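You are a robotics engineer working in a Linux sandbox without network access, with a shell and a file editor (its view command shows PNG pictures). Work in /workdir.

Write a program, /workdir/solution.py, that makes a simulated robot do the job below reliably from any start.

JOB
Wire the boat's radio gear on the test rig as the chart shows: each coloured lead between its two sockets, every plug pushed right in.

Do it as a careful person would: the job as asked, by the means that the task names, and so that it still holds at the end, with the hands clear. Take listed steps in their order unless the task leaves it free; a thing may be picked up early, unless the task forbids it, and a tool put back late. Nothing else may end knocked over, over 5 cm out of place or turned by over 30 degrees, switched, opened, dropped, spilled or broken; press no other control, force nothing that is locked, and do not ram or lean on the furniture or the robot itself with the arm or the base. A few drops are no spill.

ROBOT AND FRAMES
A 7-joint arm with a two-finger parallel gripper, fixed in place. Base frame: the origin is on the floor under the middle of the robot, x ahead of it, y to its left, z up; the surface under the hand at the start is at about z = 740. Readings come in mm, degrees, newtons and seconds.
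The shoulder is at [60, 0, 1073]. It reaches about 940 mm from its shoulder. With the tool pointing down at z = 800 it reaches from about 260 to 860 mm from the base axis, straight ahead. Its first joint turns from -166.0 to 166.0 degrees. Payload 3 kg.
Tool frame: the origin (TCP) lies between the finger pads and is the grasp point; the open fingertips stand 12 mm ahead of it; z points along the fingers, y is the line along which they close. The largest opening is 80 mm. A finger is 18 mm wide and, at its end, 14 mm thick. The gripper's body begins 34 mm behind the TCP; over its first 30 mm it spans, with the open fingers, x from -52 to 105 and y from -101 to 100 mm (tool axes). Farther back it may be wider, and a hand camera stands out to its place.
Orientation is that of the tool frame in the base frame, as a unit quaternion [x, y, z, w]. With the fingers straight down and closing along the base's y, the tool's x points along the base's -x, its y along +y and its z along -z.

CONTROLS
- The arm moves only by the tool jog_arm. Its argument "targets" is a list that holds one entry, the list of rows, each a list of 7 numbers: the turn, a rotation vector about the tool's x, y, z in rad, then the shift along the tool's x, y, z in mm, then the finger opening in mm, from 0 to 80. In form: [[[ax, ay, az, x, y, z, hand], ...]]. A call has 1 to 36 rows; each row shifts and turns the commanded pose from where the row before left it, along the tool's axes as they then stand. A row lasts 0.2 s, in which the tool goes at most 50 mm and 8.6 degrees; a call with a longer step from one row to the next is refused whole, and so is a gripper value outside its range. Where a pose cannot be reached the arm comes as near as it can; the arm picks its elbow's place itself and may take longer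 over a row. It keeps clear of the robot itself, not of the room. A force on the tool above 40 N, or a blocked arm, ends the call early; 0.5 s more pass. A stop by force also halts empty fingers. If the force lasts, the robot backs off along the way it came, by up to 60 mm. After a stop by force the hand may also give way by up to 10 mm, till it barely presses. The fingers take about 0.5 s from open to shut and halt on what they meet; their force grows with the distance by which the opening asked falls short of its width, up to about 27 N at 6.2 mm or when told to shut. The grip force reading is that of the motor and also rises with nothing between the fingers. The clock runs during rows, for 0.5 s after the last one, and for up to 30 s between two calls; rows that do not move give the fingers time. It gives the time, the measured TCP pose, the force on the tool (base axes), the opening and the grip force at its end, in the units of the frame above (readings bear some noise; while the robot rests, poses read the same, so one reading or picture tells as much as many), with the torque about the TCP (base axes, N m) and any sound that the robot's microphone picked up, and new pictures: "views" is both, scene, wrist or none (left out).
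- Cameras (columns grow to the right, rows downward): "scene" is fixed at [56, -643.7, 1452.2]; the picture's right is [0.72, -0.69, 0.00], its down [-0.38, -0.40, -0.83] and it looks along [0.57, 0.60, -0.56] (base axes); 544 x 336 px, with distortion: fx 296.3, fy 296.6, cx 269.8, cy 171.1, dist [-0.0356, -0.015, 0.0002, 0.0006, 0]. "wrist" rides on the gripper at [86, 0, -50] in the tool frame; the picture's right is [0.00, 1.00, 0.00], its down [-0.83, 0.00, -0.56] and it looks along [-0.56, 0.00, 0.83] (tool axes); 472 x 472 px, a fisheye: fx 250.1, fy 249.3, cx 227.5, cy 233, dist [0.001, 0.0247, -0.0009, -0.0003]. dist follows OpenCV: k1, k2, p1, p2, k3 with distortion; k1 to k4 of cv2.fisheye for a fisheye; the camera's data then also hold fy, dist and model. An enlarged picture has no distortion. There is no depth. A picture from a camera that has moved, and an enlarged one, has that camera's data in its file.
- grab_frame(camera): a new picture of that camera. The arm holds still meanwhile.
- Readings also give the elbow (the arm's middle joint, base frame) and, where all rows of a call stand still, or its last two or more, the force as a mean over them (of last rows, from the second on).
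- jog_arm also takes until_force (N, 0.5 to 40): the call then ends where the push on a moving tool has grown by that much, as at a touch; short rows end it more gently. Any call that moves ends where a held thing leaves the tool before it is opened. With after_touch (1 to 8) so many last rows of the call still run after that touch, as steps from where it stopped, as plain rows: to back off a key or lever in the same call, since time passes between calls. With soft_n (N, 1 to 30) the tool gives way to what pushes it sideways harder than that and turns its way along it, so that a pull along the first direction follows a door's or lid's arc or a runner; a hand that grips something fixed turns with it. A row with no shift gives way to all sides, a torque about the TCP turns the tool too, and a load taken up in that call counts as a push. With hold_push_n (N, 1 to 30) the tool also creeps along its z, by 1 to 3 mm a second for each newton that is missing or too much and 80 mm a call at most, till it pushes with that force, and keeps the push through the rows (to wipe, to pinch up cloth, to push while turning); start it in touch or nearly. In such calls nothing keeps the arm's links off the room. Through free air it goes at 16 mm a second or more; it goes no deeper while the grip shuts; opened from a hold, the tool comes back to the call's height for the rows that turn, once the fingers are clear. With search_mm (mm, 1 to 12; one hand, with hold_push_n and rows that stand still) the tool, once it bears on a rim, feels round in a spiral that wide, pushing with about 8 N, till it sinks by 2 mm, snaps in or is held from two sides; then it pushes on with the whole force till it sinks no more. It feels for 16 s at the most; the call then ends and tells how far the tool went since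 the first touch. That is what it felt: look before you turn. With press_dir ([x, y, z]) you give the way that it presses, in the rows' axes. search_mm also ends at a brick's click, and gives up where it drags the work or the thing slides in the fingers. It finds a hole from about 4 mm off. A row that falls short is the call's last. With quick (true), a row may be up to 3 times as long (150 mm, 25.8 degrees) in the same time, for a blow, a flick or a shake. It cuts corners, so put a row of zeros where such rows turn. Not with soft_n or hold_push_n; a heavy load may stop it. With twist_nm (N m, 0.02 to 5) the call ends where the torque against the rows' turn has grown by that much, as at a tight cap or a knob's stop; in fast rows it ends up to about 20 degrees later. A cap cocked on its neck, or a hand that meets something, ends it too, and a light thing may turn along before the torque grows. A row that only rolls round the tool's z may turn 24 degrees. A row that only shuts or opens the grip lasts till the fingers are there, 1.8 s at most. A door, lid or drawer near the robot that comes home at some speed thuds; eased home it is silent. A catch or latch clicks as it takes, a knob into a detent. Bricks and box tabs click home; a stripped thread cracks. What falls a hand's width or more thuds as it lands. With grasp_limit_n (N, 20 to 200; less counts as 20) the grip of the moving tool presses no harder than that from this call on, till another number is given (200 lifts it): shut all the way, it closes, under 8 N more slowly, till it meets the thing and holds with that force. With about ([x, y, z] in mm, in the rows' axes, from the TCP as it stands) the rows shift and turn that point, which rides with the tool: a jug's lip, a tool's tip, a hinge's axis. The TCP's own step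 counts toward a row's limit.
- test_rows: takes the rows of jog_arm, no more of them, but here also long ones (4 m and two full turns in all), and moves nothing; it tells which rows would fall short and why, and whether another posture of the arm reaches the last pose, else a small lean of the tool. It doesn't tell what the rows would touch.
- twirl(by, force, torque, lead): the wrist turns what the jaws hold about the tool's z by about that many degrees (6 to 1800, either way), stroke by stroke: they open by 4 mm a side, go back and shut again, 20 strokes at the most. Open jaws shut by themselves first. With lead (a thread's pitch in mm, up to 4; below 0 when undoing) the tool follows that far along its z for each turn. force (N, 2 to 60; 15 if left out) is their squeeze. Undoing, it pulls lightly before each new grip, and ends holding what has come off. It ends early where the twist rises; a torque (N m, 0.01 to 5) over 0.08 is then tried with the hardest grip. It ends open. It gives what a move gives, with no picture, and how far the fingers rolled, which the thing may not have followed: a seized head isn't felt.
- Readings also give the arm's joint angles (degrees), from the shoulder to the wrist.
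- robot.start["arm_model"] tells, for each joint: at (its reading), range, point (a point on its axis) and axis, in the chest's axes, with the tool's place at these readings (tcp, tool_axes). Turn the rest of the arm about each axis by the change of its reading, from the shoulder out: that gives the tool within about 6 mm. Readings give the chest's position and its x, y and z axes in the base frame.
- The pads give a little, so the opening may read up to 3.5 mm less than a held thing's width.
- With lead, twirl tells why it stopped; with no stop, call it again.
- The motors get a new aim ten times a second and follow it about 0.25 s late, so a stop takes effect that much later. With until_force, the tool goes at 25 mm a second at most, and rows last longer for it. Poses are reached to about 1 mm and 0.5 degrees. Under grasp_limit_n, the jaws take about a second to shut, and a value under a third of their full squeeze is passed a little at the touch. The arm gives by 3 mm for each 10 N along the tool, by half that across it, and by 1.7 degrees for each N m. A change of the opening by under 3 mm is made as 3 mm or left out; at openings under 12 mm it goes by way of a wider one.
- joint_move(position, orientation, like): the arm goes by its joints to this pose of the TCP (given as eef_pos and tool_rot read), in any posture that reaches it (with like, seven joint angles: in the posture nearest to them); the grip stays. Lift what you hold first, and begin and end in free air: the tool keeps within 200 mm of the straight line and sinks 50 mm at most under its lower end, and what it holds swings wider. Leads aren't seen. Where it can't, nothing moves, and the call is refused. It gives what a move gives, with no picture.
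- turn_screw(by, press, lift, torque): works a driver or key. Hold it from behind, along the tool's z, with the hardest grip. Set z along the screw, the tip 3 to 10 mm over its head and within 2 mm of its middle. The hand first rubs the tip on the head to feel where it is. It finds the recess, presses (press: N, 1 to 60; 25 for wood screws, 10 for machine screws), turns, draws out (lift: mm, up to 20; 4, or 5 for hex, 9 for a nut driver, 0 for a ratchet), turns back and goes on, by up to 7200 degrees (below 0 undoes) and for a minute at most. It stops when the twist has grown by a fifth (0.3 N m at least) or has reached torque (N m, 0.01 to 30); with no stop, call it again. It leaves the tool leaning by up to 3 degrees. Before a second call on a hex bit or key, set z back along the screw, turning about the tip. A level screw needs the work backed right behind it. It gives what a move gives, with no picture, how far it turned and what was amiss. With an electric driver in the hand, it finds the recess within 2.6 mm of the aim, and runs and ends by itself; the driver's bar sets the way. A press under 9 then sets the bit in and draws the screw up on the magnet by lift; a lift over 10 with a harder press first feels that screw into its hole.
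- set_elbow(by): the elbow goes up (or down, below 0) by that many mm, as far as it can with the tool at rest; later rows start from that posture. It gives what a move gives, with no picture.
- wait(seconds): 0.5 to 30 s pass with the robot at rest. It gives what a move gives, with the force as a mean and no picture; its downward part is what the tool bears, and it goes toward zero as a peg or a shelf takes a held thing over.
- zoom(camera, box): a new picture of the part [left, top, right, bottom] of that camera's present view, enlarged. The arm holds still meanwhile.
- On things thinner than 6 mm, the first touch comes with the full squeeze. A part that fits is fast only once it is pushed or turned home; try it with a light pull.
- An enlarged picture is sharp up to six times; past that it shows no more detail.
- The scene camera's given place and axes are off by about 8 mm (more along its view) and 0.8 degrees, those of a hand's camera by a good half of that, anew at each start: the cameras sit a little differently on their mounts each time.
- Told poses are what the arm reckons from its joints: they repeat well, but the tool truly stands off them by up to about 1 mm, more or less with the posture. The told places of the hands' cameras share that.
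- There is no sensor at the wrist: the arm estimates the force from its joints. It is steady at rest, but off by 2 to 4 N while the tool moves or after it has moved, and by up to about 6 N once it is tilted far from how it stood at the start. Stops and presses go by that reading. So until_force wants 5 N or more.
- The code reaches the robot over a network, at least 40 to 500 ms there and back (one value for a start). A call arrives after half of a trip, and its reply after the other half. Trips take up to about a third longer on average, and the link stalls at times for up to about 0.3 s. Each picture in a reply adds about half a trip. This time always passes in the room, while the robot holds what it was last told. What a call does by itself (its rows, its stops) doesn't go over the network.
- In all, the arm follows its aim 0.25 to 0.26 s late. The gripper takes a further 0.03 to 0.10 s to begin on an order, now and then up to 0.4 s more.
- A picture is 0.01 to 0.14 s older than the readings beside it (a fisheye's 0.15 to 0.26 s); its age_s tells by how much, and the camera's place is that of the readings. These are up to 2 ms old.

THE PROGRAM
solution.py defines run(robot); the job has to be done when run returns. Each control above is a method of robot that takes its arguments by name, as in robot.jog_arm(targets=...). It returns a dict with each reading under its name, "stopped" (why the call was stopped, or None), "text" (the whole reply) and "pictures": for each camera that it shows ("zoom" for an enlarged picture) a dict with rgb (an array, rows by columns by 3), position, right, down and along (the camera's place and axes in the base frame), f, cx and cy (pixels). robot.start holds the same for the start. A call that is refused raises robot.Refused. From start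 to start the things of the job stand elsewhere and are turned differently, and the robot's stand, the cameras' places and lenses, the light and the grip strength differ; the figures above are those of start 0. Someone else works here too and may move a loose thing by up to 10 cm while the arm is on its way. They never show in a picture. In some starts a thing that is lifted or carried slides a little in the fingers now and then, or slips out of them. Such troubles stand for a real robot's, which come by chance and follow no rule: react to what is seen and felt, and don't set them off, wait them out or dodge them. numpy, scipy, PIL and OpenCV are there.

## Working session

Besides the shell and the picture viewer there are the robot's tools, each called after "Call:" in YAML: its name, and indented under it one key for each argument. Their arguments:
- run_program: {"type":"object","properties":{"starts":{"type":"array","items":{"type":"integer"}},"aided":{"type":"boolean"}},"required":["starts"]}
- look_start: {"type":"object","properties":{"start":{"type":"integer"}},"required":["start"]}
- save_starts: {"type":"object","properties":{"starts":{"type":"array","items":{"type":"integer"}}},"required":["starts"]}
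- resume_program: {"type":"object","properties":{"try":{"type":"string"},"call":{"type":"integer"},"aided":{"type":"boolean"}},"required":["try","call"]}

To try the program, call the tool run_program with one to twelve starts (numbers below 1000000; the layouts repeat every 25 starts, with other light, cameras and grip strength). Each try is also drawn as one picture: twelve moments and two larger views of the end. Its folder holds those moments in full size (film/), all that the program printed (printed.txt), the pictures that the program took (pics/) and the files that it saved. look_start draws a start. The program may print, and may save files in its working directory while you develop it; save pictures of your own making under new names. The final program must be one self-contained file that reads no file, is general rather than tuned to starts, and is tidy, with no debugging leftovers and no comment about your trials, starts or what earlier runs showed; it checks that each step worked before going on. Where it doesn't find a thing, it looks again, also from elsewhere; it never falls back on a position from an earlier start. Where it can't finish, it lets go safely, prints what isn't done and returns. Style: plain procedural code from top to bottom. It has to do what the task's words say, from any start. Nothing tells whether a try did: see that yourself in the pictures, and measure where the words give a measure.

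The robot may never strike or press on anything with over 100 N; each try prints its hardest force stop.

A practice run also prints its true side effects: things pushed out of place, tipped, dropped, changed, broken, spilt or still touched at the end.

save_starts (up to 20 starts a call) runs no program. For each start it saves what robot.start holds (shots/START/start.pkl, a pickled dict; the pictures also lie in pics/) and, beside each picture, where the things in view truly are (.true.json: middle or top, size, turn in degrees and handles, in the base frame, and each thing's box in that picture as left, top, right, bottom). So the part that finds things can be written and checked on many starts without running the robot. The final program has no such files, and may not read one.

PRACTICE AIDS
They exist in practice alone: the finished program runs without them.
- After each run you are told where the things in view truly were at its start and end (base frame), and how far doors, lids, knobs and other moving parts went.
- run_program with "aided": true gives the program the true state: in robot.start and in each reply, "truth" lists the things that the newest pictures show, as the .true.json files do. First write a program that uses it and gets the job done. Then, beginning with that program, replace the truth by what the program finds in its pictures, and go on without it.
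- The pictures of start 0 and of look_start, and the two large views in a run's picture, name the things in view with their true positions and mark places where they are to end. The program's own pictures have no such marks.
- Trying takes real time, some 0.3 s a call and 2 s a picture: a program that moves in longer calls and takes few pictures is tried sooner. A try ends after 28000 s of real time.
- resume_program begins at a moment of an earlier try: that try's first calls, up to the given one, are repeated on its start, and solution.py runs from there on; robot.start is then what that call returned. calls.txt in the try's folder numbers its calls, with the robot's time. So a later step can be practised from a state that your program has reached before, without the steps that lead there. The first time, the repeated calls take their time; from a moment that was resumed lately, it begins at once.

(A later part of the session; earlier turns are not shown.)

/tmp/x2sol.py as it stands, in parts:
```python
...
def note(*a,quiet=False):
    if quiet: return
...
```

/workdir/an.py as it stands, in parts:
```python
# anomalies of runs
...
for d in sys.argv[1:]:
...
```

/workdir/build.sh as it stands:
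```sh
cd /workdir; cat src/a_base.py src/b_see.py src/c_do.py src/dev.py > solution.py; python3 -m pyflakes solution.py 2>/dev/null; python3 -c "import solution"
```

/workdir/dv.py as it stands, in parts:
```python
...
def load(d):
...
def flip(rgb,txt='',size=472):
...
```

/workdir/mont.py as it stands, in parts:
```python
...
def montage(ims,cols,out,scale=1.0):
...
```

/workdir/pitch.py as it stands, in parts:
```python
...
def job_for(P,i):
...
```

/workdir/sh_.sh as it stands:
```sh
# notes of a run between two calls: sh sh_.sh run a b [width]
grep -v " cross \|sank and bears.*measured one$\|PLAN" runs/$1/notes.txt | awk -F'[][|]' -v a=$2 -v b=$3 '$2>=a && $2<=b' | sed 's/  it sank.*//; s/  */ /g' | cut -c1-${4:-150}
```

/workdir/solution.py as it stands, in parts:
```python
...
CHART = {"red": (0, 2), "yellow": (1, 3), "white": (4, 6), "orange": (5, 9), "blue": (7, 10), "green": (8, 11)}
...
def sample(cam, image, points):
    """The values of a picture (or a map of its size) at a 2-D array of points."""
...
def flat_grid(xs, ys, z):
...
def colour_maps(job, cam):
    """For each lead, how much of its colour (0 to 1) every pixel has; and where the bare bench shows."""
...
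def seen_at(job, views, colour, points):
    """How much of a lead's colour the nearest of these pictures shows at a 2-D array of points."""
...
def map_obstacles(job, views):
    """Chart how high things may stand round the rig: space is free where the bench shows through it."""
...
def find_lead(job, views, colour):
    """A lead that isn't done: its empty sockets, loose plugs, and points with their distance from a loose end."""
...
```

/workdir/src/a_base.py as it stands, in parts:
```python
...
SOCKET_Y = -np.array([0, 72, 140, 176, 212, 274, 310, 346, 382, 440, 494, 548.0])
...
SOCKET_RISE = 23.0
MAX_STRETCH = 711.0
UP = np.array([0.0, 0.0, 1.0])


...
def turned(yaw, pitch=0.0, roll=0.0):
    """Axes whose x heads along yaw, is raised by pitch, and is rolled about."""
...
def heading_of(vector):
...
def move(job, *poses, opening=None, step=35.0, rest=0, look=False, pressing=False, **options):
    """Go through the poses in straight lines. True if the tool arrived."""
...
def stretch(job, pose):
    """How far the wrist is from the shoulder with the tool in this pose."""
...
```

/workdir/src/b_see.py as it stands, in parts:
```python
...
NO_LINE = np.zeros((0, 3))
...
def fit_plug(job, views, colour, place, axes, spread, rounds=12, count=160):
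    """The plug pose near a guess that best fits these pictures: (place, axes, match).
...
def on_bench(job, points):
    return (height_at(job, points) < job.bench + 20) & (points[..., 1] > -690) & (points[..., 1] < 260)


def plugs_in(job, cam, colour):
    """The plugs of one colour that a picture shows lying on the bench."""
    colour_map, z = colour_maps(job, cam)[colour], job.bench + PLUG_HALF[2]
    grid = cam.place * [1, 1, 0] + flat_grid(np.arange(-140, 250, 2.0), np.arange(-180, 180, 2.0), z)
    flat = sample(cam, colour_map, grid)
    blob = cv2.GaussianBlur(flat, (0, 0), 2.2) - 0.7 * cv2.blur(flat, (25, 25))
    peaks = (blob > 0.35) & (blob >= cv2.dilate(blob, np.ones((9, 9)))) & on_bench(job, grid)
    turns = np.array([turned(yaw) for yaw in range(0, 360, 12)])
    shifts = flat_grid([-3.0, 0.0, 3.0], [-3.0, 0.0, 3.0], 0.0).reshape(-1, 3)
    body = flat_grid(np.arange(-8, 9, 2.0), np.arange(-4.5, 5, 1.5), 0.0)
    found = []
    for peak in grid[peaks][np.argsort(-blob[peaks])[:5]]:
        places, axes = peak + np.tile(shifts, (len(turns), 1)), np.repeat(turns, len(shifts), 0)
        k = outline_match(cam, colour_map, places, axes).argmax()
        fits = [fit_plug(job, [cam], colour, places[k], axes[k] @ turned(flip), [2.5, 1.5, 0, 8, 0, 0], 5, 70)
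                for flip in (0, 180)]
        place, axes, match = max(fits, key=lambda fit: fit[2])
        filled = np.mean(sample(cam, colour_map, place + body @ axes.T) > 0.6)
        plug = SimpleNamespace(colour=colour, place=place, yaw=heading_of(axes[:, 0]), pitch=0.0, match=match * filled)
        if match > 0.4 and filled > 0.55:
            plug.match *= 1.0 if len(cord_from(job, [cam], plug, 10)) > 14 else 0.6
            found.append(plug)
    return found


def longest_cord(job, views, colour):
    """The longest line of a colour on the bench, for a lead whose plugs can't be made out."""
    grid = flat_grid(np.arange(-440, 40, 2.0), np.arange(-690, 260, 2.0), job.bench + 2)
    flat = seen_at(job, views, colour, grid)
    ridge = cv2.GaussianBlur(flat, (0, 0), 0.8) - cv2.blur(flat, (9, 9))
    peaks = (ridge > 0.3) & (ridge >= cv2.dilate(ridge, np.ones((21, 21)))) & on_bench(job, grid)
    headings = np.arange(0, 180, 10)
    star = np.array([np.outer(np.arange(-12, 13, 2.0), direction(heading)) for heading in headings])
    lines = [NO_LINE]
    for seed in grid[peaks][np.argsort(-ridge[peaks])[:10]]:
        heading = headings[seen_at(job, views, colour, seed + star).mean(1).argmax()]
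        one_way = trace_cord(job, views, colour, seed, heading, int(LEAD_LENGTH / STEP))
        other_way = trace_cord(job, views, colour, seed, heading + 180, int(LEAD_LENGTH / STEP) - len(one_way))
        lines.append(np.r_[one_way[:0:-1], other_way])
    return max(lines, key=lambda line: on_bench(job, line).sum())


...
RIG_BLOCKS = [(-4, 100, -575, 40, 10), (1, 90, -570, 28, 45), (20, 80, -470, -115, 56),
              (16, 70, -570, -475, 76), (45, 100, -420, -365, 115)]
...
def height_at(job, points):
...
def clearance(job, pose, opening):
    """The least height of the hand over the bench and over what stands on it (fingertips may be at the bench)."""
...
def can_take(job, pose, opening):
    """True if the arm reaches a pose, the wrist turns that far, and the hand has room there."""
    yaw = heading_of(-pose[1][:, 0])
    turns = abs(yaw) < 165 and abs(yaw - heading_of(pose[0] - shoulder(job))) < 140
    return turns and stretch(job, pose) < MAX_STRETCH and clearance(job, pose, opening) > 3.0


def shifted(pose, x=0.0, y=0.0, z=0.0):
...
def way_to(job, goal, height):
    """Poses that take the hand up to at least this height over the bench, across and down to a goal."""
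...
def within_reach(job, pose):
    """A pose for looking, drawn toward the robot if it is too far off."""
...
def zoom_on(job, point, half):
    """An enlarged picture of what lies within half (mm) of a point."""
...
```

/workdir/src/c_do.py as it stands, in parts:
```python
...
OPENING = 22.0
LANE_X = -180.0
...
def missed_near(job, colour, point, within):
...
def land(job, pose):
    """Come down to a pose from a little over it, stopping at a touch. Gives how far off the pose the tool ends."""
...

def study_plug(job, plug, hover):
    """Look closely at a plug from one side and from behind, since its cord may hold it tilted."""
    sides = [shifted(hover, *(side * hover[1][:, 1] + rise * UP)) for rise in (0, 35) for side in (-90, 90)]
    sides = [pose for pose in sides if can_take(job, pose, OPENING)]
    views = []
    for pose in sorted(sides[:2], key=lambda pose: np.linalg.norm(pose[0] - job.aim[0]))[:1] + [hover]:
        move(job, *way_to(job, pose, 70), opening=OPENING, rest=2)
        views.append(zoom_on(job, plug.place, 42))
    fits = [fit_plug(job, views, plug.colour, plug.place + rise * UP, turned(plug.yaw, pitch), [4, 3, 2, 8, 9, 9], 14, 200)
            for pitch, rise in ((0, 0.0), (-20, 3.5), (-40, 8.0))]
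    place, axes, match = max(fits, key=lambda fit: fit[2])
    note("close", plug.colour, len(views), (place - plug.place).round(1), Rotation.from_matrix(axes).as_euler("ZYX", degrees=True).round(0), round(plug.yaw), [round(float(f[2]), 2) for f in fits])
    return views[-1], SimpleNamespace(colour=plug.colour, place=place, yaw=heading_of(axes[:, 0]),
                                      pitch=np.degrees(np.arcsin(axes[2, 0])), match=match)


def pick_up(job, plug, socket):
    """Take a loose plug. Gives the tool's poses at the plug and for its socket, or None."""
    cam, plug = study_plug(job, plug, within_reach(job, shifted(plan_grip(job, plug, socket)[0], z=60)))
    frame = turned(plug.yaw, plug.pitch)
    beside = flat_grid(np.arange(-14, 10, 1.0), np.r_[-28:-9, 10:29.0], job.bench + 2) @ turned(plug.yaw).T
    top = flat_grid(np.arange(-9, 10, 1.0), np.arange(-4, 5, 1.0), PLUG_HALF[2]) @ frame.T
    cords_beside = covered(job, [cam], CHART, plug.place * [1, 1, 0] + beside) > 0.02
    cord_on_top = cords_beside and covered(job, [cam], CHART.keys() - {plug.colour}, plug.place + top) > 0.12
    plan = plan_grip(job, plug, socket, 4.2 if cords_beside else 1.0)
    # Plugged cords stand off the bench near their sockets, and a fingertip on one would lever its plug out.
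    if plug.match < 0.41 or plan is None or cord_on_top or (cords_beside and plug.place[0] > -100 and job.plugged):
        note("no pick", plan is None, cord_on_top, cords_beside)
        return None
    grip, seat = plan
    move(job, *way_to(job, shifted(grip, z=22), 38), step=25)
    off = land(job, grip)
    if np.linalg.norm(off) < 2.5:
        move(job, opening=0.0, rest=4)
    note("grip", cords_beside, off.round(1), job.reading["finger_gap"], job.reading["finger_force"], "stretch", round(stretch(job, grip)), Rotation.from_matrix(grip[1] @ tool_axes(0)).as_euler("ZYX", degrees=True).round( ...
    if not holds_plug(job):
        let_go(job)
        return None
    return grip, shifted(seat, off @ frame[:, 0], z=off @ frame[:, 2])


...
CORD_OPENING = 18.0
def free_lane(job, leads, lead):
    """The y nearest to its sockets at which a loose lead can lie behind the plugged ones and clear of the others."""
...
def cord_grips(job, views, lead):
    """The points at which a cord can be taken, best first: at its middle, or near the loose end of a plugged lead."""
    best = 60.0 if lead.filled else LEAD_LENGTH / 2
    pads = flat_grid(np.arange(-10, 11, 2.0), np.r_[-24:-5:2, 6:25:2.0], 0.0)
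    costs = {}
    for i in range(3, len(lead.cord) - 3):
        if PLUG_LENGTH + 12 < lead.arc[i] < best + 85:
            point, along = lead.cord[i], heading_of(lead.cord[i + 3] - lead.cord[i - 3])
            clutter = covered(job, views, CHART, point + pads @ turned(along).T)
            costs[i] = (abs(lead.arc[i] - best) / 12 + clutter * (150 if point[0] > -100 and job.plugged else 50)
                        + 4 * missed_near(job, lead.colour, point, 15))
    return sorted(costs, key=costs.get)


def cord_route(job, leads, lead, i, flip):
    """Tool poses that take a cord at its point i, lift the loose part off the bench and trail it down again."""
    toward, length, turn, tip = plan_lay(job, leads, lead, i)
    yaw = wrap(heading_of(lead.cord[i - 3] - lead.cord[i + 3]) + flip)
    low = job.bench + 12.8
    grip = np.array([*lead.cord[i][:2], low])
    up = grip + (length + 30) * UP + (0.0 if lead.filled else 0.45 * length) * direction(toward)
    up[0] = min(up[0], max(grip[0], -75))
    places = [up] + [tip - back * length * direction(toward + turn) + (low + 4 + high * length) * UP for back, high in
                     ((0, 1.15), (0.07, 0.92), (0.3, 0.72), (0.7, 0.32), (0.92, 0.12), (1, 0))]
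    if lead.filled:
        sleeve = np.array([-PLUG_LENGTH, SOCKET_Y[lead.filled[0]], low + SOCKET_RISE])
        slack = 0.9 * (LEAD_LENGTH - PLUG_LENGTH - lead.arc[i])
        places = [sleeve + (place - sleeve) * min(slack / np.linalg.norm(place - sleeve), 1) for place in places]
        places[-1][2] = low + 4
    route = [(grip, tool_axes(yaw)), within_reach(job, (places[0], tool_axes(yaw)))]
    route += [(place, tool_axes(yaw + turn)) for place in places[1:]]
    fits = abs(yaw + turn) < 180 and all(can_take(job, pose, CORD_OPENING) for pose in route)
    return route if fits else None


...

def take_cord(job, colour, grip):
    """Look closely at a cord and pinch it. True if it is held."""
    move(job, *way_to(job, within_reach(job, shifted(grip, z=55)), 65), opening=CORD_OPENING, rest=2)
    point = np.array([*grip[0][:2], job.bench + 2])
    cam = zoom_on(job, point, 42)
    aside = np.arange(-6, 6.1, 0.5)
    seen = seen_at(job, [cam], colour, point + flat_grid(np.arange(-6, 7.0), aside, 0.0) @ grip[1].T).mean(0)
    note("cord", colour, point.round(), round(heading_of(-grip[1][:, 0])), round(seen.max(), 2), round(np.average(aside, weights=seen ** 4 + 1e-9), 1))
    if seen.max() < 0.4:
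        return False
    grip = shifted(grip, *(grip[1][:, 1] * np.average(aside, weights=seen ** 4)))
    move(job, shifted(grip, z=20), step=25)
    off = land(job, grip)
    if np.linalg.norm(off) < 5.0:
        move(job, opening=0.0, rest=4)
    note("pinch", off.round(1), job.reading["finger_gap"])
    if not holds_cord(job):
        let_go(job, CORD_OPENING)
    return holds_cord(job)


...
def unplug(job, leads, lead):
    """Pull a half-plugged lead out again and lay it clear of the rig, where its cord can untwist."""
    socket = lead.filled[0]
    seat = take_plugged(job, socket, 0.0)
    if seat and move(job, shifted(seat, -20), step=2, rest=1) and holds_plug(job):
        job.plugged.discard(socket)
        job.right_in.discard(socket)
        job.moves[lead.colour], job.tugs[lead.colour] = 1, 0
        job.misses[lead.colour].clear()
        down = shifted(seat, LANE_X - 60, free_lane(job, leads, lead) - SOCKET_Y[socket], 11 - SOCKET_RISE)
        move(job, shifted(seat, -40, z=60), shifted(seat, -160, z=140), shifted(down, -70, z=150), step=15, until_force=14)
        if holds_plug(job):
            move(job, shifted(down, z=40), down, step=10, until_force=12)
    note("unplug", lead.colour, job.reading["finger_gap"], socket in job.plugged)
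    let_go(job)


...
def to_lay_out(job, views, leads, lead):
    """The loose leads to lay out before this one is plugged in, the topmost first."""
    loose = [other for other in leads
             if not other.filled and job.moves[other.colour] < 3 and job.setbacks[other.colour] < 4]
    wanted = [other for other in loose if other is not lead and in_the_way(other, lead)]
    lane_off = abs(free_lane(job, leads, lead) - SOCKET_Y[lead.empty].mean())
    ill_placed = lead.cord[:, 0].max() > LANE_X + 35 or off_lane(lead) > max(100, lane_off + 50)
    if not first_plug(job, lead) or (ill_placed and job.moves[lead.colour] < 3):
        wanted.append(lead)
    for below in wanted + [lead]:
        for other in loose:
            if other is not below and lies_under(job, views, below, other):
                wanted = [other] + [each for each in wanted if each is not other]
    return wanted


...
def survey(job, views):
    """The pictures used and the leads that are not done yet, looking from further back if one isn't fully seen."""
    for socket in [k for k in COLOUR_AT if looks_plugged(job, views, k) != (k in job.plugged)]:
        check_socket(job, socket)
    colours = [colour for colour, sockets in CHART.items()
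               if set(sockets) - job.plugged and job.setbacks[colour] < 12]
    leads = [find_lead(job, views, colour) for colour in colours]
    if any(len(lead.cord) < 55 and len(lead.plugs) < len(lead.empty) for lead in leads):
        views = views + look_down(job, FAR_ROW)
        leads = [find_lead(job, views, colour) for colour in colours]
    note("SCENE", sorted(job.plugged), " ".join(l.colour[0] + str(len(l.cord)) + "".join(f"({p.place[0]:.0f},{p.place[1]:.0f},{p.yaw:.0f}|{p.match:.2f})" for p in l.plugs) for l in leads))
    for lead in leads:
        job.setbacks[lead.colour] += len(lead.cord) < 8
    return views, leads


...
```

View /workdir/v/a.png

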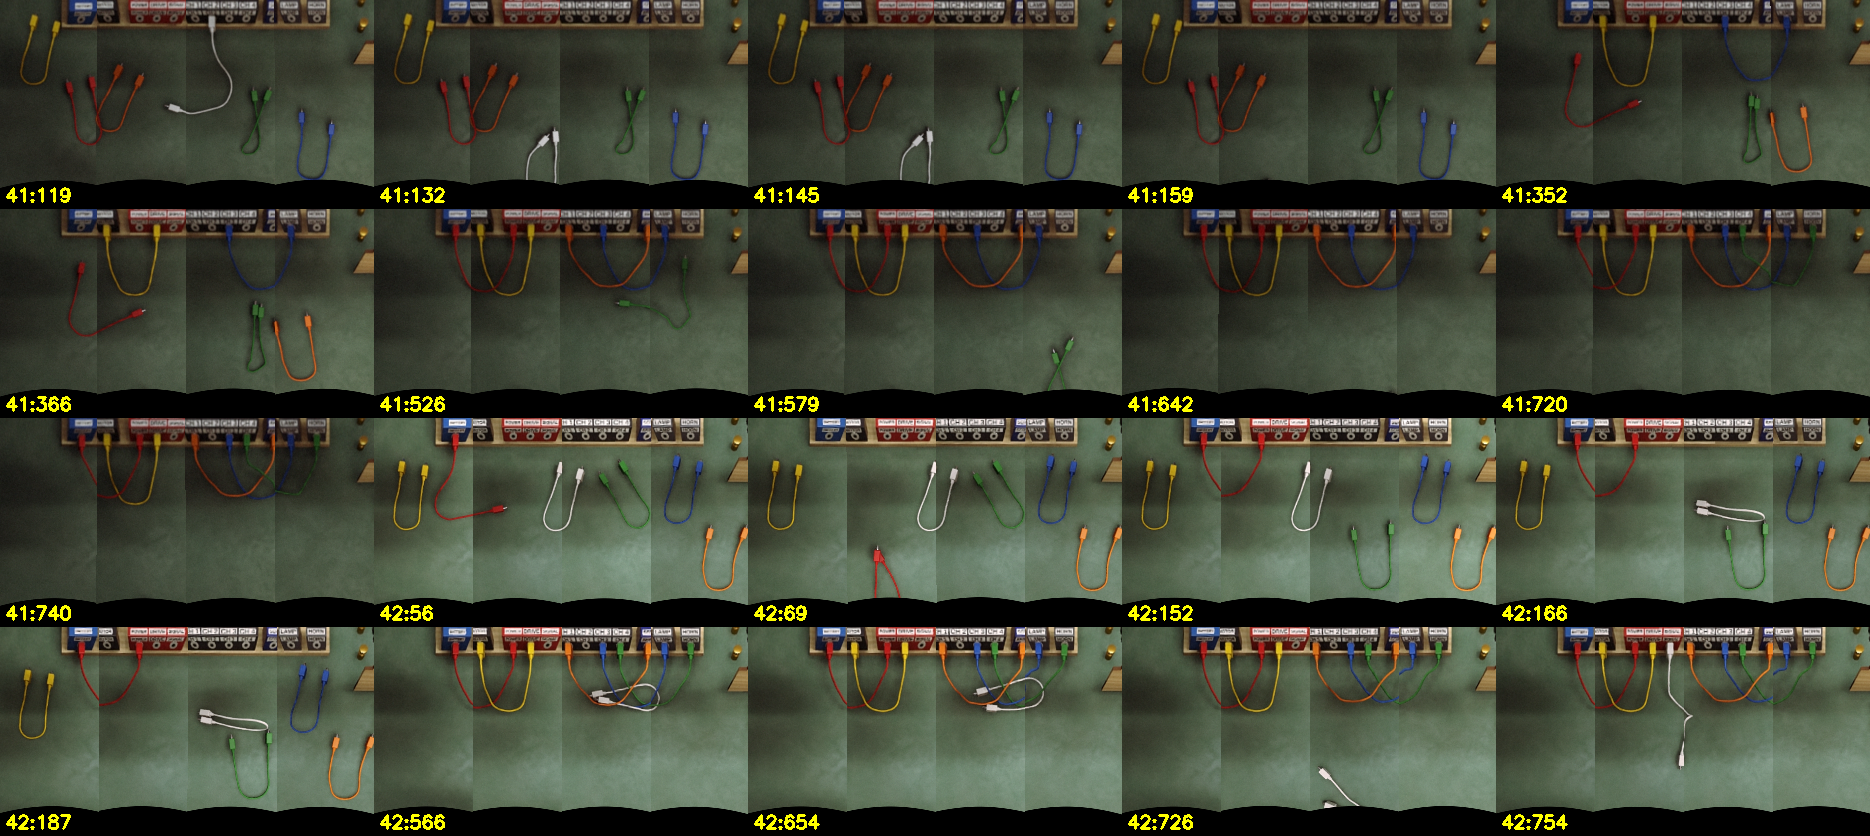

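```bash
cd /workdir && sh sh_.sh 016_start42 163 183 250 | sed 's/SCENE.* w\([0-9]\)/SCENE w\1/; s/ o[0-9].*//'; echo; for r in "128 141" "348 362" "522 527" "577 582" "636 650" "700 741"; do sh sh_.sh 016_start41 $r 250 | sed 's/SCENE.* w\([0-9]\)/SCENE w\1/; s/ o[0-9].*//' | grep -v "gap\|push\|grip F"; done
```

```text
[166|76] SCENE w79(-137,-295,79|0.67)(-155,-296,78|0.72)
[168|77] cord white [-161. -430. 742.] 46 0.0 0.0
[168|77] SETBACK white
[173|81] SCENE w79(-137,-294,77|0.65)(-156,-295,77|0.70)
[175|82] cord white [-156. -413. 742.] 76 0.0 0.0
[175|82] SETBACK white
[180|86] SCENE w79(-138,-293,77|0.66)(-156,-296,78|0.70)
[182|87] cord white [-154. -396. 742.] 83 0.0 0.0
[182|87] SETBACK white

[132|64] SCENE w59(-262,-205,-40|0.77)(-252,-233,2|0.64)
[136|66] close white 2 [ 0.5 -0.1 1.5] [ 3. 1. -3.] 2 [0.64, 0.64, 0.46]
[138|66] STOPPED stopped in row 6: the force on the tool changed by as much as was asked; the commanded pose now lies on the row's line, as far along as the tool got
[138|66] grip True [-0.5 -0.4 9.1] 22.0 0.1 stretch 335 [ 3. -9. 0.]
[140|66] SETBACK white
[352|145] SCENE w79
[354|146] cord white [-226. -11. 742.] 78 0.22 5.8
[354|146] SETBACK white
[359|150] SCENE w79
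[361|151] cord white [-226. -26. 742.] 105 0.11 2.9
[361|151] SETBACK white
[526|216] SCENE w58 g79(-158,-393,84|0.76)(-70,-535,-6|0.78)
[526|216] no route white
[526|216] SETBACK white
[579|240] SCENE w79(19,32,22|0.42) g54(-281,-529,15|0.61)(-254,-556,-25|0.45)
[581|241] cord white [-132. -72. 742.] 88 0.16 -3.0
[581|241] SETBACK white
[637|266] SETBACK green
[646|274] SCENE w78(-489,232,92|0.52)(-399,-136,3|0.62) g79(-378,-446,25|0.77)(-420,-448,104|0.62)
[648|275] cord white [-116. -44. 742.] 49 0.13 1.9
[648|275] SETBACK white
[706|302] SCENE w78(21,32,-134|0.43)
[708|303] cord white [-124. -65. 742.] -101 0.43 -2.3
[711|303] pinch [0.3 0.1 0.1] 1.5
[712|303] STOPPED stopped in row 9: the force on the tool changed by as much as was asked; the commanded pose now lies on the row's line, as far along as the tool got
[712|303] lay False 1.8 [-330. -280. 756.] -90
[715|303] SETBACK white
[720|307] SCENE w79(21,236,-136|0.42)(19,32,24|0.40)
[720|307] no route white
[720|307] SETBACK white
[728|315] SCENE w67(-492,4,-110|0.47)(-406,-134,-25|0.58)
[730|316] cord white [-492. -183. 742.] 87 0.41 1.2
[733|316] pinch [ 58. -99. 75.1] 18.5
[735|316] SETBACK white
[740|320] SCENE w79(20,238,-138|0.41)(19,32,28|0.44)
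[740|320] no route white
[740|320] SETBACK white
```

```bash
cd /workdir && cat runs/01[0-5]*/notes.txt | grep STOPPED | sed 's/.*row [0-9]*: //' | cut -c1-70 | sort | uniq -c; grep -v "cross\|sank" runs/013_start28/notes.txt | awk -F'[][|]' '$2>=18 && $2<=101' | grep "SCENE\|lay\|PLAN" | sed 's/SCENE.* b\([0-9]\)/SCENE b\1/; s/  */ /g' | cut -c1-140; python3 - <<'EOF'
from pitch import *
P,C=load('runs/016_start42'); ims=[flip(P[i].rgb,'42:%d'%i,360) for i in (74,76,81,86)]
P,C=load('runs/016_start41'); ims+=[flip(P[i].rgb,'41:%d'%i,360) for i in (145,)]
P,C=load('runs/013_start26'); ims+=[flip(P[i].rgb,'26:%d'%i,360) for i in (155,)]
montage(ims,6,'v/a.png',1)
EOF
```

```text
    254 it sank and bears again, or is held from two sides; the commanded pose
     12 the force on the tool changed by as much as was asked; the commanded p
      5 the force on the tool passed its limit at 40 N (the readings are from 
[25|24] SCENE b79(-114,-546,-2|0.78)(-116,-598,-1|0.73) g79(-41,-457,-12|0.72)(-51,-507,-11|0.72)
[25|24] PLAN r3.0:yor y4.2:roy w2.3:ow o5.4:rwgo b4.0:wgb g2.0:bg
[32|25] lay True 2.0 [-313. -580. 755.] 90
[40|29] SCENE b79 g79(-42,-457,-11|0.72)(-52,-507,-12|0.72)
[40|29] PLAN r3.0:yor y4.2:roy w2.3:ow o5.4:rwgo b3.9:wgb g1.0:g
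[47|30] lay True 2.0 [-313. -450. 755.] 90
[55|34] SCENE b78 g79(-189,-402,1|0.68)
[55|34] PLAN r3.0:yor y4.2:roy w2.3:ow o4.4:rwo b3.1:wb g1.1:g
[62|35] lay True 1.4 [-313. -450. 755.] 90
[70|39] SCENE b79 g79(-186,-420,-12|0.66)
[70|39] PLAN r3.0:yor y4.2:roy w2.3:ow o4.4:rwo b3.1:wb g1.1:g
[77|40] lay True 1.4 [-313. -430. 755.] 90
[85|44] SCENE b79 g79(-186,-405,-17|0.66)
[85|44] PLAN r3.0:yor y4.2:roy w2.3:ow o4.4:rwo b3.2:wb g1.2:g
[92|45] lay True 1.4 [-313. -460. 755.] 90
[100|49] SCENE b79 g79(-186,-424,-12|0.66)(-182,-486,12|0.40)
[100|49] PLAN r3.0:yor y4.2:roy w2.3:ow o4.4:rwo b3.1:wb g0.0:
```

View /workdir/v/a.png

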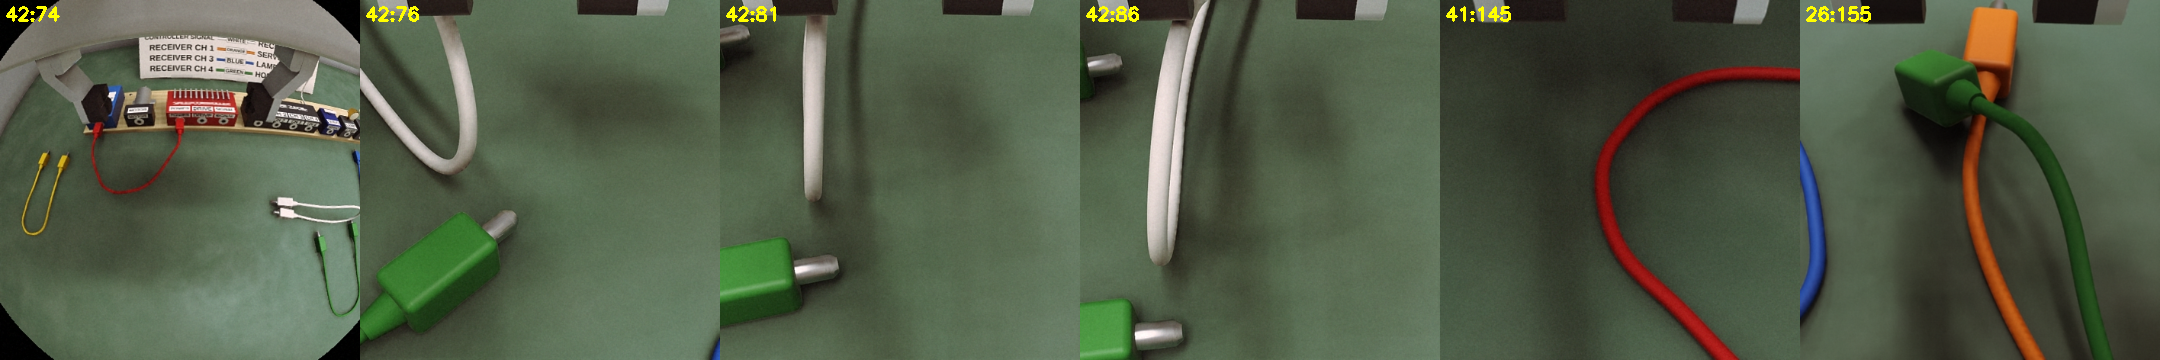

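```bash
cd /workdir && cat > sv.py <<'EOF'
# re-run the survey's finding on logged pictures
from dv import *
import solution as S, re
from multiprocessing import Pool
def scenes(d):
    P,C=load(d); job=SimpleNamespace(); first=True
    for l in open(d+'/notes.txt'):
        m=re.match(r'\[(\d+)\|(\d+)\] SCENE \[(.*?)\](.*)',l)
        if not m: continue
        i=int(m[2]); k=8 if P[i-1].fisheye is not None and P[i-1].place[0]<-260 else 4
        views=[c for c in P[max(i-k-2,0):i] if c.fisheye is not None][-k:]
        job.bench=views[0].bench; job.socket_z=job.bench+23
        if first:
            v=[c for c in P[:i] if c.fisheye is not None and c.place[2]>980 and abs(c.axes[2,2]+.91)<.02 and c.bench==job.bench and abs(c.axes[1,2])<.05][:8]
            S.map_obstacles(job,v); first=False
        job.plugged={int(x) for x in m[3].split(',') if x.strip()}
        yield int(m[1]),job,views
def one(d):
    out=[]
    for n,job,views in scenes(d):
        for col in S.CHART:
            if set(S.CHART[col])<=job.plugged: continue
            L=S.find_lead(job,views[:4],col)
            med=np.median(S.seen_at(job,views[:4],col,L.cord[None])) if len(L.cord) else 0
            out.append((d[5:],n,col,len(L.cord),round(float(med),2),len(L.empty),[round(float(p.match),2) for p in L.plugs]))
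    return out
if __name__=='__main__':
    R=sum(Pool(2).map(one,sys.argv[1:]),[]); pickle.dump(R,open('v/sv.pkl','wb'))
    for col in S.CHART:
        r=[x for x in R if x[2]==col]; print(col,len(r),'weak cords',[(x[0][9:],x[1],x[3],x[4]) for x in sorted(r,key=lambda x:x[4])[:(16 if col=='white' else 3)]])
        print('   missing',sum(len(x[6])<x[5] for x in r),'weak',sum(len(x[6])==x[5] and min(x[6])<.55 for x in r))
EOF
time python3 sv.py runs/016_start41 runs/013_start28 runs/013_start33 runs/012_start23 2>&1 | tail -14 | cut -c1-600; python3 - <<'EOF'
from pitch import *
P,C=load('runs/013_start28'); ims=[];ms=[]
for i in range(35,39):
    cam=P[i]
    if cam.place[1]>-300: continue
    job=job_for(P,i+1); mp=S.colour_maps(job,cam)['green']
    G=S.flat_grid(np.arange(-130,-280,-.4),np.arange(-380,-560,-.4),job.bench+6)
    ims+=[np.ascontiguousarray(S.sample(cam,cam.rgb,G)[...,::-1]),np.dstack([(S.sample(cam,mp,G)*255).astype(np.uint8)]*3)]
montage(ims,4,'v/a.png',1)
EOF
```

```text
red 100 weak cords [('28', 181, 79, 0.83), ('28', 70, 79, 0.84), ('28', 85, 79, 0.84)]
   missing 0 weak 0
yellow 89 weak cords [('28', 490, 79, 0.63), ('28', 505, 79, 0.64), ('28', 475, 79, 0.65)]
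   missing 0 weak 2
white 112 weak cords [('41', 534, 0, 0.0), ('41', 728, 9, 0.0), ('41', 381, 79, 0.36), ('41', 191, 79, 0.38), ('41', 366, 79, 0.39), ('41', 706, 78, 0.39), ('41', 359, 79, 0.4), ('41', 579, 79, 0.4), ('41', 352, 79, 0.42), ('41', 586, 79, 0.42), ('41', 271, 78, 0.45), ('41', 320, 78, 0.45), ('41', 174, 78, 0.46), ('41', 286, 79, 0.46), ('41', 303, 79, 0.46), ('41', 479, 79, 0.53)]
   missing 31 weak 13
orange 87 weak cords [('28', 426, 79, 0.69), ('28', 381, 79, 0.74), ('28', 396, 79, 0.74)]
   missing 3 weak 1
blue 52 weak cords [('28', 40, 79, 0.67), ('28', 100, 79, 0.69), ('28', 85, 79, 0.7)]
   missing 22 weak 1
green 108 weak cords [('41', 629, 0, 0.0), ('41', 646, 0, 0.0), ('41', 657, 0, 0.0)]
   missing 27 weak 8
real	1m36.539s
user	2m57.123s
sys	0m4.475s
```

View /workdir/v/a.png

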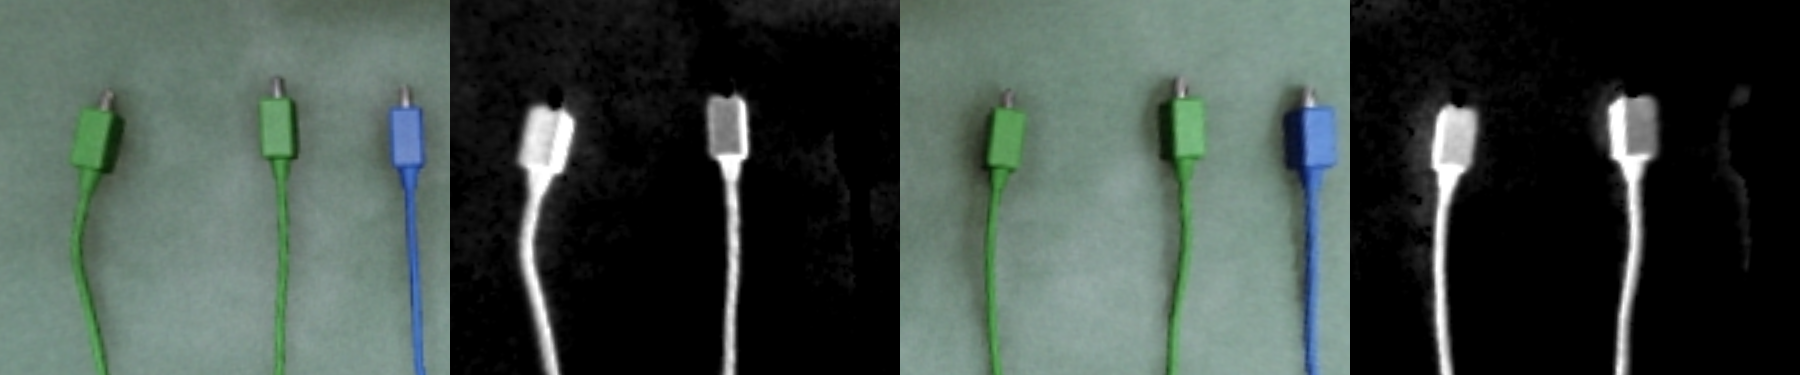

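```bash
cd /workdir && cp v/sv.pkl v/sv0.pkl && python3 - <<'EOF'
def sub(f,a,b):
    s=open(f).read(); assert s.count(a)==1,(f,a,s.count(a)); open(f,'w').write(s.replace(a,b))
def between(f,a,b,new):
    s=open(f).read(); i=s.index(a); j=s.index(b,i); open(f,'w').write(s[:i]+new+s[j:])
A,B,C='src/a_base.py','src/b_see.py','src/c_do.py'
sub(B,'place + body @ axes.T) > 0.6)','place + body @ axes.T) > 0.35)')
sub(B,'peaks = (blob > 0.35)','peaks = (blob > 0.28)')
sub(B,'''    return (height_at(job, points) < job.bench + 20) & (points[..., 1] > -690) & (points[..., 1] < 260)
''','''    x, y = points[..., 0], points[..., 1]
    on_rig = (x > RIG_BLOCKS[0][0]) & (y > RIG_BLOCKS[0][2]) & (y < RIG_BLOCKS[0][3])
    return (height_at(job, points) < job.bench + 20) & (y > -690) & (y < 260) & ~on_rig
''')
sub(B,'''    lines = [NO_LINE]
''','''    best = 0, NO_LINE
''')
sub(B,'''        lines.append(np.r_[one_way[:0:-1], other_way])
    return max(lines, key=lambda line: on_bench(job, line).sum())
''','''        line = np.r_[one_way[:0:-1], other_way]
        plain = (seen_at(job, views, colour, line[None])[0] > 0.6) & on_bench(job, line)
        if plain.sum() > best[0] and plain.mean() > 0.5:
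            best = plain.sum(), line
    return best[1]
''')
sub(B,'''    return turns and stretch(job, pose) < MAX_STRETCH and clearance(job, pose, opening) > 3.0
''','''    reaches = stretch(job, pose) < MAX_STRETCH and np.linalg.norm((job.origin + job.frame @ pose[0])[:2]) > MIN_RADIUS
    return turns and reaches and clearance(job, pose, opening) > 3.0
''')
sub(A,'MAX_STRETCH = 711.0\n','MAX_STRETCH = 711.0\nMIN_RADIUS = 280.0\n')
s=open(B).read()
s+='''

def close_views(job, point, hover, opening):
    """Enlarged pictures of a point from one side and then from the hover pose, which together give its height."""
    sides = [shifted(hover, *(side * hover[1][:, 1] + rise * UP)) for rise in (0, 35) for side in (-90, 90)]
    sides = [pose for pose in sides if can_take(job, pose, opening)][:2]
    views = []
    for pose in sorted(sides, key=lambda pose: np.linalg.norm(pose[0] - job.aim[0]))[:1] + [hover]:
        move(job, *way_to(job, pose, 70), opening=opening, rest=2)
        views.append(zoom_on(job, point, 42))
    return views
'''
open(B,'w').write(s)
between(C,'def study_plug','    place, axes, match = max(fits','''def study_plug(job, plug, hover):
    """A close picture of a loose plug and its exact pose, since its cord may hold it tilted."""
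    views = close_views(job, plug.place, hover, OPENING)
    fits = [fit_plug(job, views, plug.colour, plug.place + rise * UP, turned(plug.yaw, pitch),
                     [4, 3, 2, 8, 9, 9], 14, 200) for pitch, rise in ((0, 0.0), (-20, 3.5), (-40, 8.0))]
''')
between(C,'def take_cord','    off = land(job, grip)\n    if np.linalg.norm(off) < 5.0','''def take_cord(job, colour, grip):
    """Look closely at a cord and pinch it, on the bench or where it arches over it. True if it is held."""
    point = np.array([*grip[0][:2], job.bench + 2])
    views = close_views(job, point + 8 * UP, within_reach(job, shifted(grip, z=70)), CORD_OPENING)
    aside, rise = np.meshgrid(np.arange(-24, 24.1, 0.5), np.arange(0, 50, 1.0))
    spots = point + aside[..., None] * grip[1][:, 1] + rise[..., None] * UP
    seen = np.min([np.mean([seen_at(job, [cam], colour, spots + along * grip[1][:, 0]) for along in (-3, 0, 3)], 0)
                   for cam in views], 0)
    merit = cv2.GaussianBlur(seen, (0, 0), 1.5, sigmaY=0.8) - 0.008 * abs(aside) - 0.004 * rise
    best = np.unravel_index(merit.argmax(), merit.shape)
    note("cord", colour, len(views), point.round(), round(heading_of(-grip[1][:, 0])), round(float(seen[best]), 2), aside[best], rise[best])
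    if seen[best] < 0.5:
        return False
    grip = np.array([*spots[best][:2], max(grip[0][2], spots[best][2] + 6)]), grip[1]
    move(job, shifted(grip, z=20), step=25)
''')
sub(C,'''    up[0] = min(up[0], max(grip[0], -75))
''','''    up[0] = np.clip(up[0], LANE_X - 50, max(grip[0], -75))
''')
sub(C,'+ 4 * missed_near(job, lead.colour, point, 15))','+ 5 * missed_near(job, lead.colour, point, 28))')
sub(C,'job.setbacks[other.colour] < 4]','job.setbacks[other.colour] < 6]')
sub(C,'''        down = shifted(seat, LANE_X - 60, free_lane(job, leads, lead) - SOCKET_Y[socket], 11 - SOCKET_RISE)
        move(job, shifted(seat, -40, z=60), shifted(seat, -160, z=140), shifted(down, -70, z=150), step=15, until_force=14)
''','''        down = shifted(seat, LANE_X, free_lane(job, leads, lead) - SOCKET_Y[socket], 11 - SOCKET_RISE)
        way = [shifted(seat, -40, z=60), shifted(seat, -160, z=140), shifted(down, -110, z=150)]
        move(job, *way, step=15, until_force=14)
''')
sub(C,'''    if any(len(lead.cord) < 55 and len(lead.plugs) < len(lead.empty) for lead in leads):
''','''    if any(len(lead.cord) < 55 or sum(plug.match > 0.55 for plug in lead.plugs) < len(lead.empty) for lead in leads):
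''')
EOF
sh build.sh; python3 sv.py runs/016_start41 runs/013_start28 runs/013_start33 runs/012_start23 2>&1 | tail -14 | cut -c1-400
```

```text
red 100 weak cords [('28', 181, 79, 0.83), ('28', 70, 79, 0.84), ('28', 85, 79, 0.84)]
   missing 0 weak 0
yellow 89 weak cords [('28', 490, 79, 0.63), ('28', 505, 79, 0.64), ('28', 520, 79, 0.64)]
   missing 0 weak 2
white 112 weak cords [('41', 174, 0, 0.0), ('41', 191, 0, 0.0), ('41', 271, 0, 0.0), ('41', 286, 0, 0.0), ('41', 303, 0, 0.0), ('41', 320, 0, 0.0), ('41', 352, 0, 0.0), ('41', 359, 0, 0.0), ('41', 366, 0, 0.0), ('41', 381, 0, 0.0), ('41', 432, 0, 0.0), ('41', 462, 0, 0.0), ('41', 526, 0, 0.0), ('41', 534, 0, 0.0), ('41', 579, 0, 0.0), ('41', 586, 0, 0.0)]
   missing 42 weak 2
orange 87 weak cords [('28', 426, 79, 0.69), ('28', 381, 79, 0.74), ('28', 396, 79, 0.74)]
   missing 0 weak 4
blue 52 weak cords [('28', 40, 79, 0.69), ('28', 100, 79, 0.69), ('28', 115, 79, 0.69)]
   missing 0 weak 19
green 108 weak cords [('41', 629, 0, 0.0), ('41', 646, 0, 0.0), ('41', 657, 0, 0.0)]
   missing 20 weak 6
```

```bash
cd /workdir && python3 - <<'EOF'
import pickle
R=pickle.load(open('v/sv.pkl','rb'))
for col in('green','blue','orange'):
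    print(col,[(x[0][9:],x[1],x[3],x[6]) for x in R if x[2]==col and (len(x[6])<x[5] or min(x[6])<.55)][:(30 if col=='green' else 4)])
from sv import *
ims=[]
for d,ns in (('runs/016_start41',(352,)),('runs/013_start28',(550,))):
  for n,job,views in scenes(d):
    if n>=ns[0]:
        for cam in views[:4]:
            if cam.place[1]>-300: continue
            G=S.flat_grid(np.arange(-110,-310,-.5),np.arange(-370,-590,-.5),job.bench+6); mp=S.colour_maps(job,cam)['green']
            ims+=[np.vstack([S.sample(cam,cam.rgb,G)[...,::-1],np.dstack([(S.sample(cam,mp,G)*255).astype(np.uint8)]*3)])]
        break
montage(ims,4,'v/a.png',1)
EOF
```

```text
green [('41', 52, 79, [0.59, 0.44]), ('41', 59, 79, [0.61, 0.5]), ('41', 191, 79, [0.48]), ('41', 208, 79, [0.5]), ('41', 223, 79, [0.51]), ('41', 238, 79, [0.54]), ('41', 254, 79, [0.5]), ('41', 271, 79, [0.52]), ('41', 286, 79, [0.52]), ('41', 303, 79, [0.52]), ('41', 320, 79, [0.5]), ('41', 335, 79, [0.53]), ('41', 352, 79, [0.51]), ('41', 359, 79, [0.52]), ('41', 366, 79, [0.52]), ('41', 381, 79, [0.52]), ('41', 398, 79, [0.53]), ('41', 415, 79, [0.51]), ('41', 432, 79, [0.49]), ('41', 629, 0, []), ('41', 646, 0, []), ('41', 657, 0, []), ('23', 22, 79, [0.71, 0.52]), ('23', 37, 79, [0.7, 0.53]), ('23', 48, 79, [0.73, 0.54]), ('23', 63, 79, [0.71, 0.54])]
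blue [('28', 40, 79, [0.52, 0.58]), ('28', 55, 79, [0.52, 0.59]), ('28', 70, 79, [0.51, 0.59]), ('28', 85, 79, [0.51, 0.58])]
orange [('28', 307, 79, [0.5, 0.74]), ('28', 325, 79, [0.44, 0.74]), ('28', 332, 79, [0.42, 0.74]), ('28', 344, 79, [0.37, 0.74])]
```

View /workdir/v/a.png

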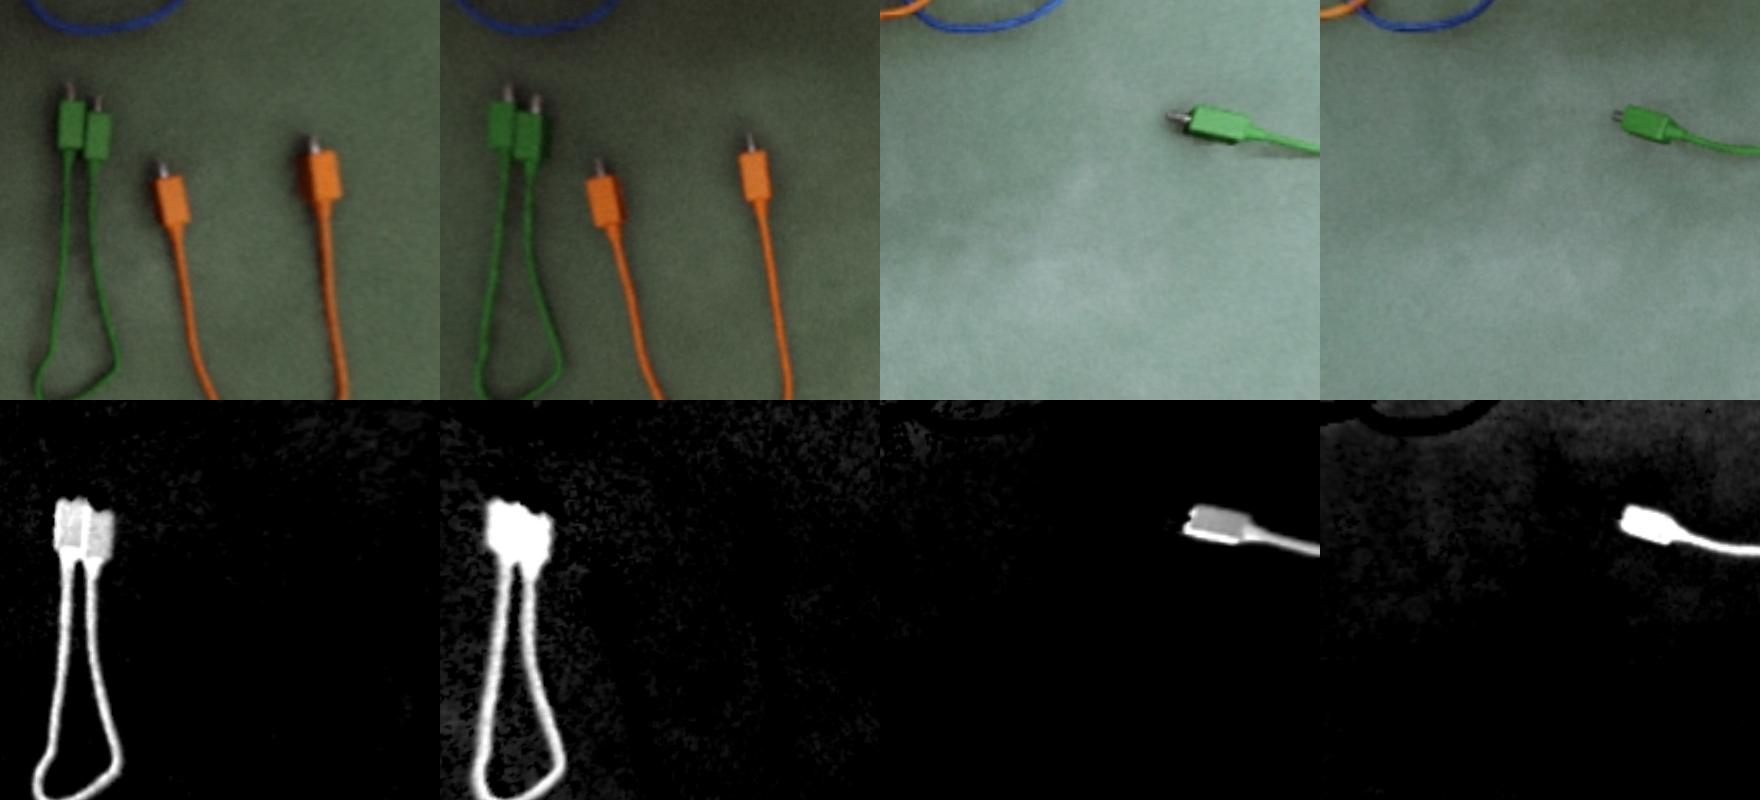

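```bash
cd /workdir && sed -i 's/sum(plug.match > 0.55 for plug in lead.plugs)/sum(plug.match > 0.5 for plug in lead.plugs)/' src/c_do.py && sh build.sh && cat src/x2.py >> solution.py && python3 -c "import solution"; cat > ev.sh <<'EOF'
for d in "$@"; do python3 an.py $d | head -1 | sed 's/rig.*|//'; grep -E "FORCED|unplug|SETBACK|no route|no pick|failed|lay False|passed its|Traceback|Error" $d/notes.txt | sed 's/|[0-9]*\]//; s/\[//' | cut -c1-28 | tr '\n' ';' | sed 's/SETBACK /S-/g; s/  */ /g'; echo; done
EOF
```

```text
(no output)
```

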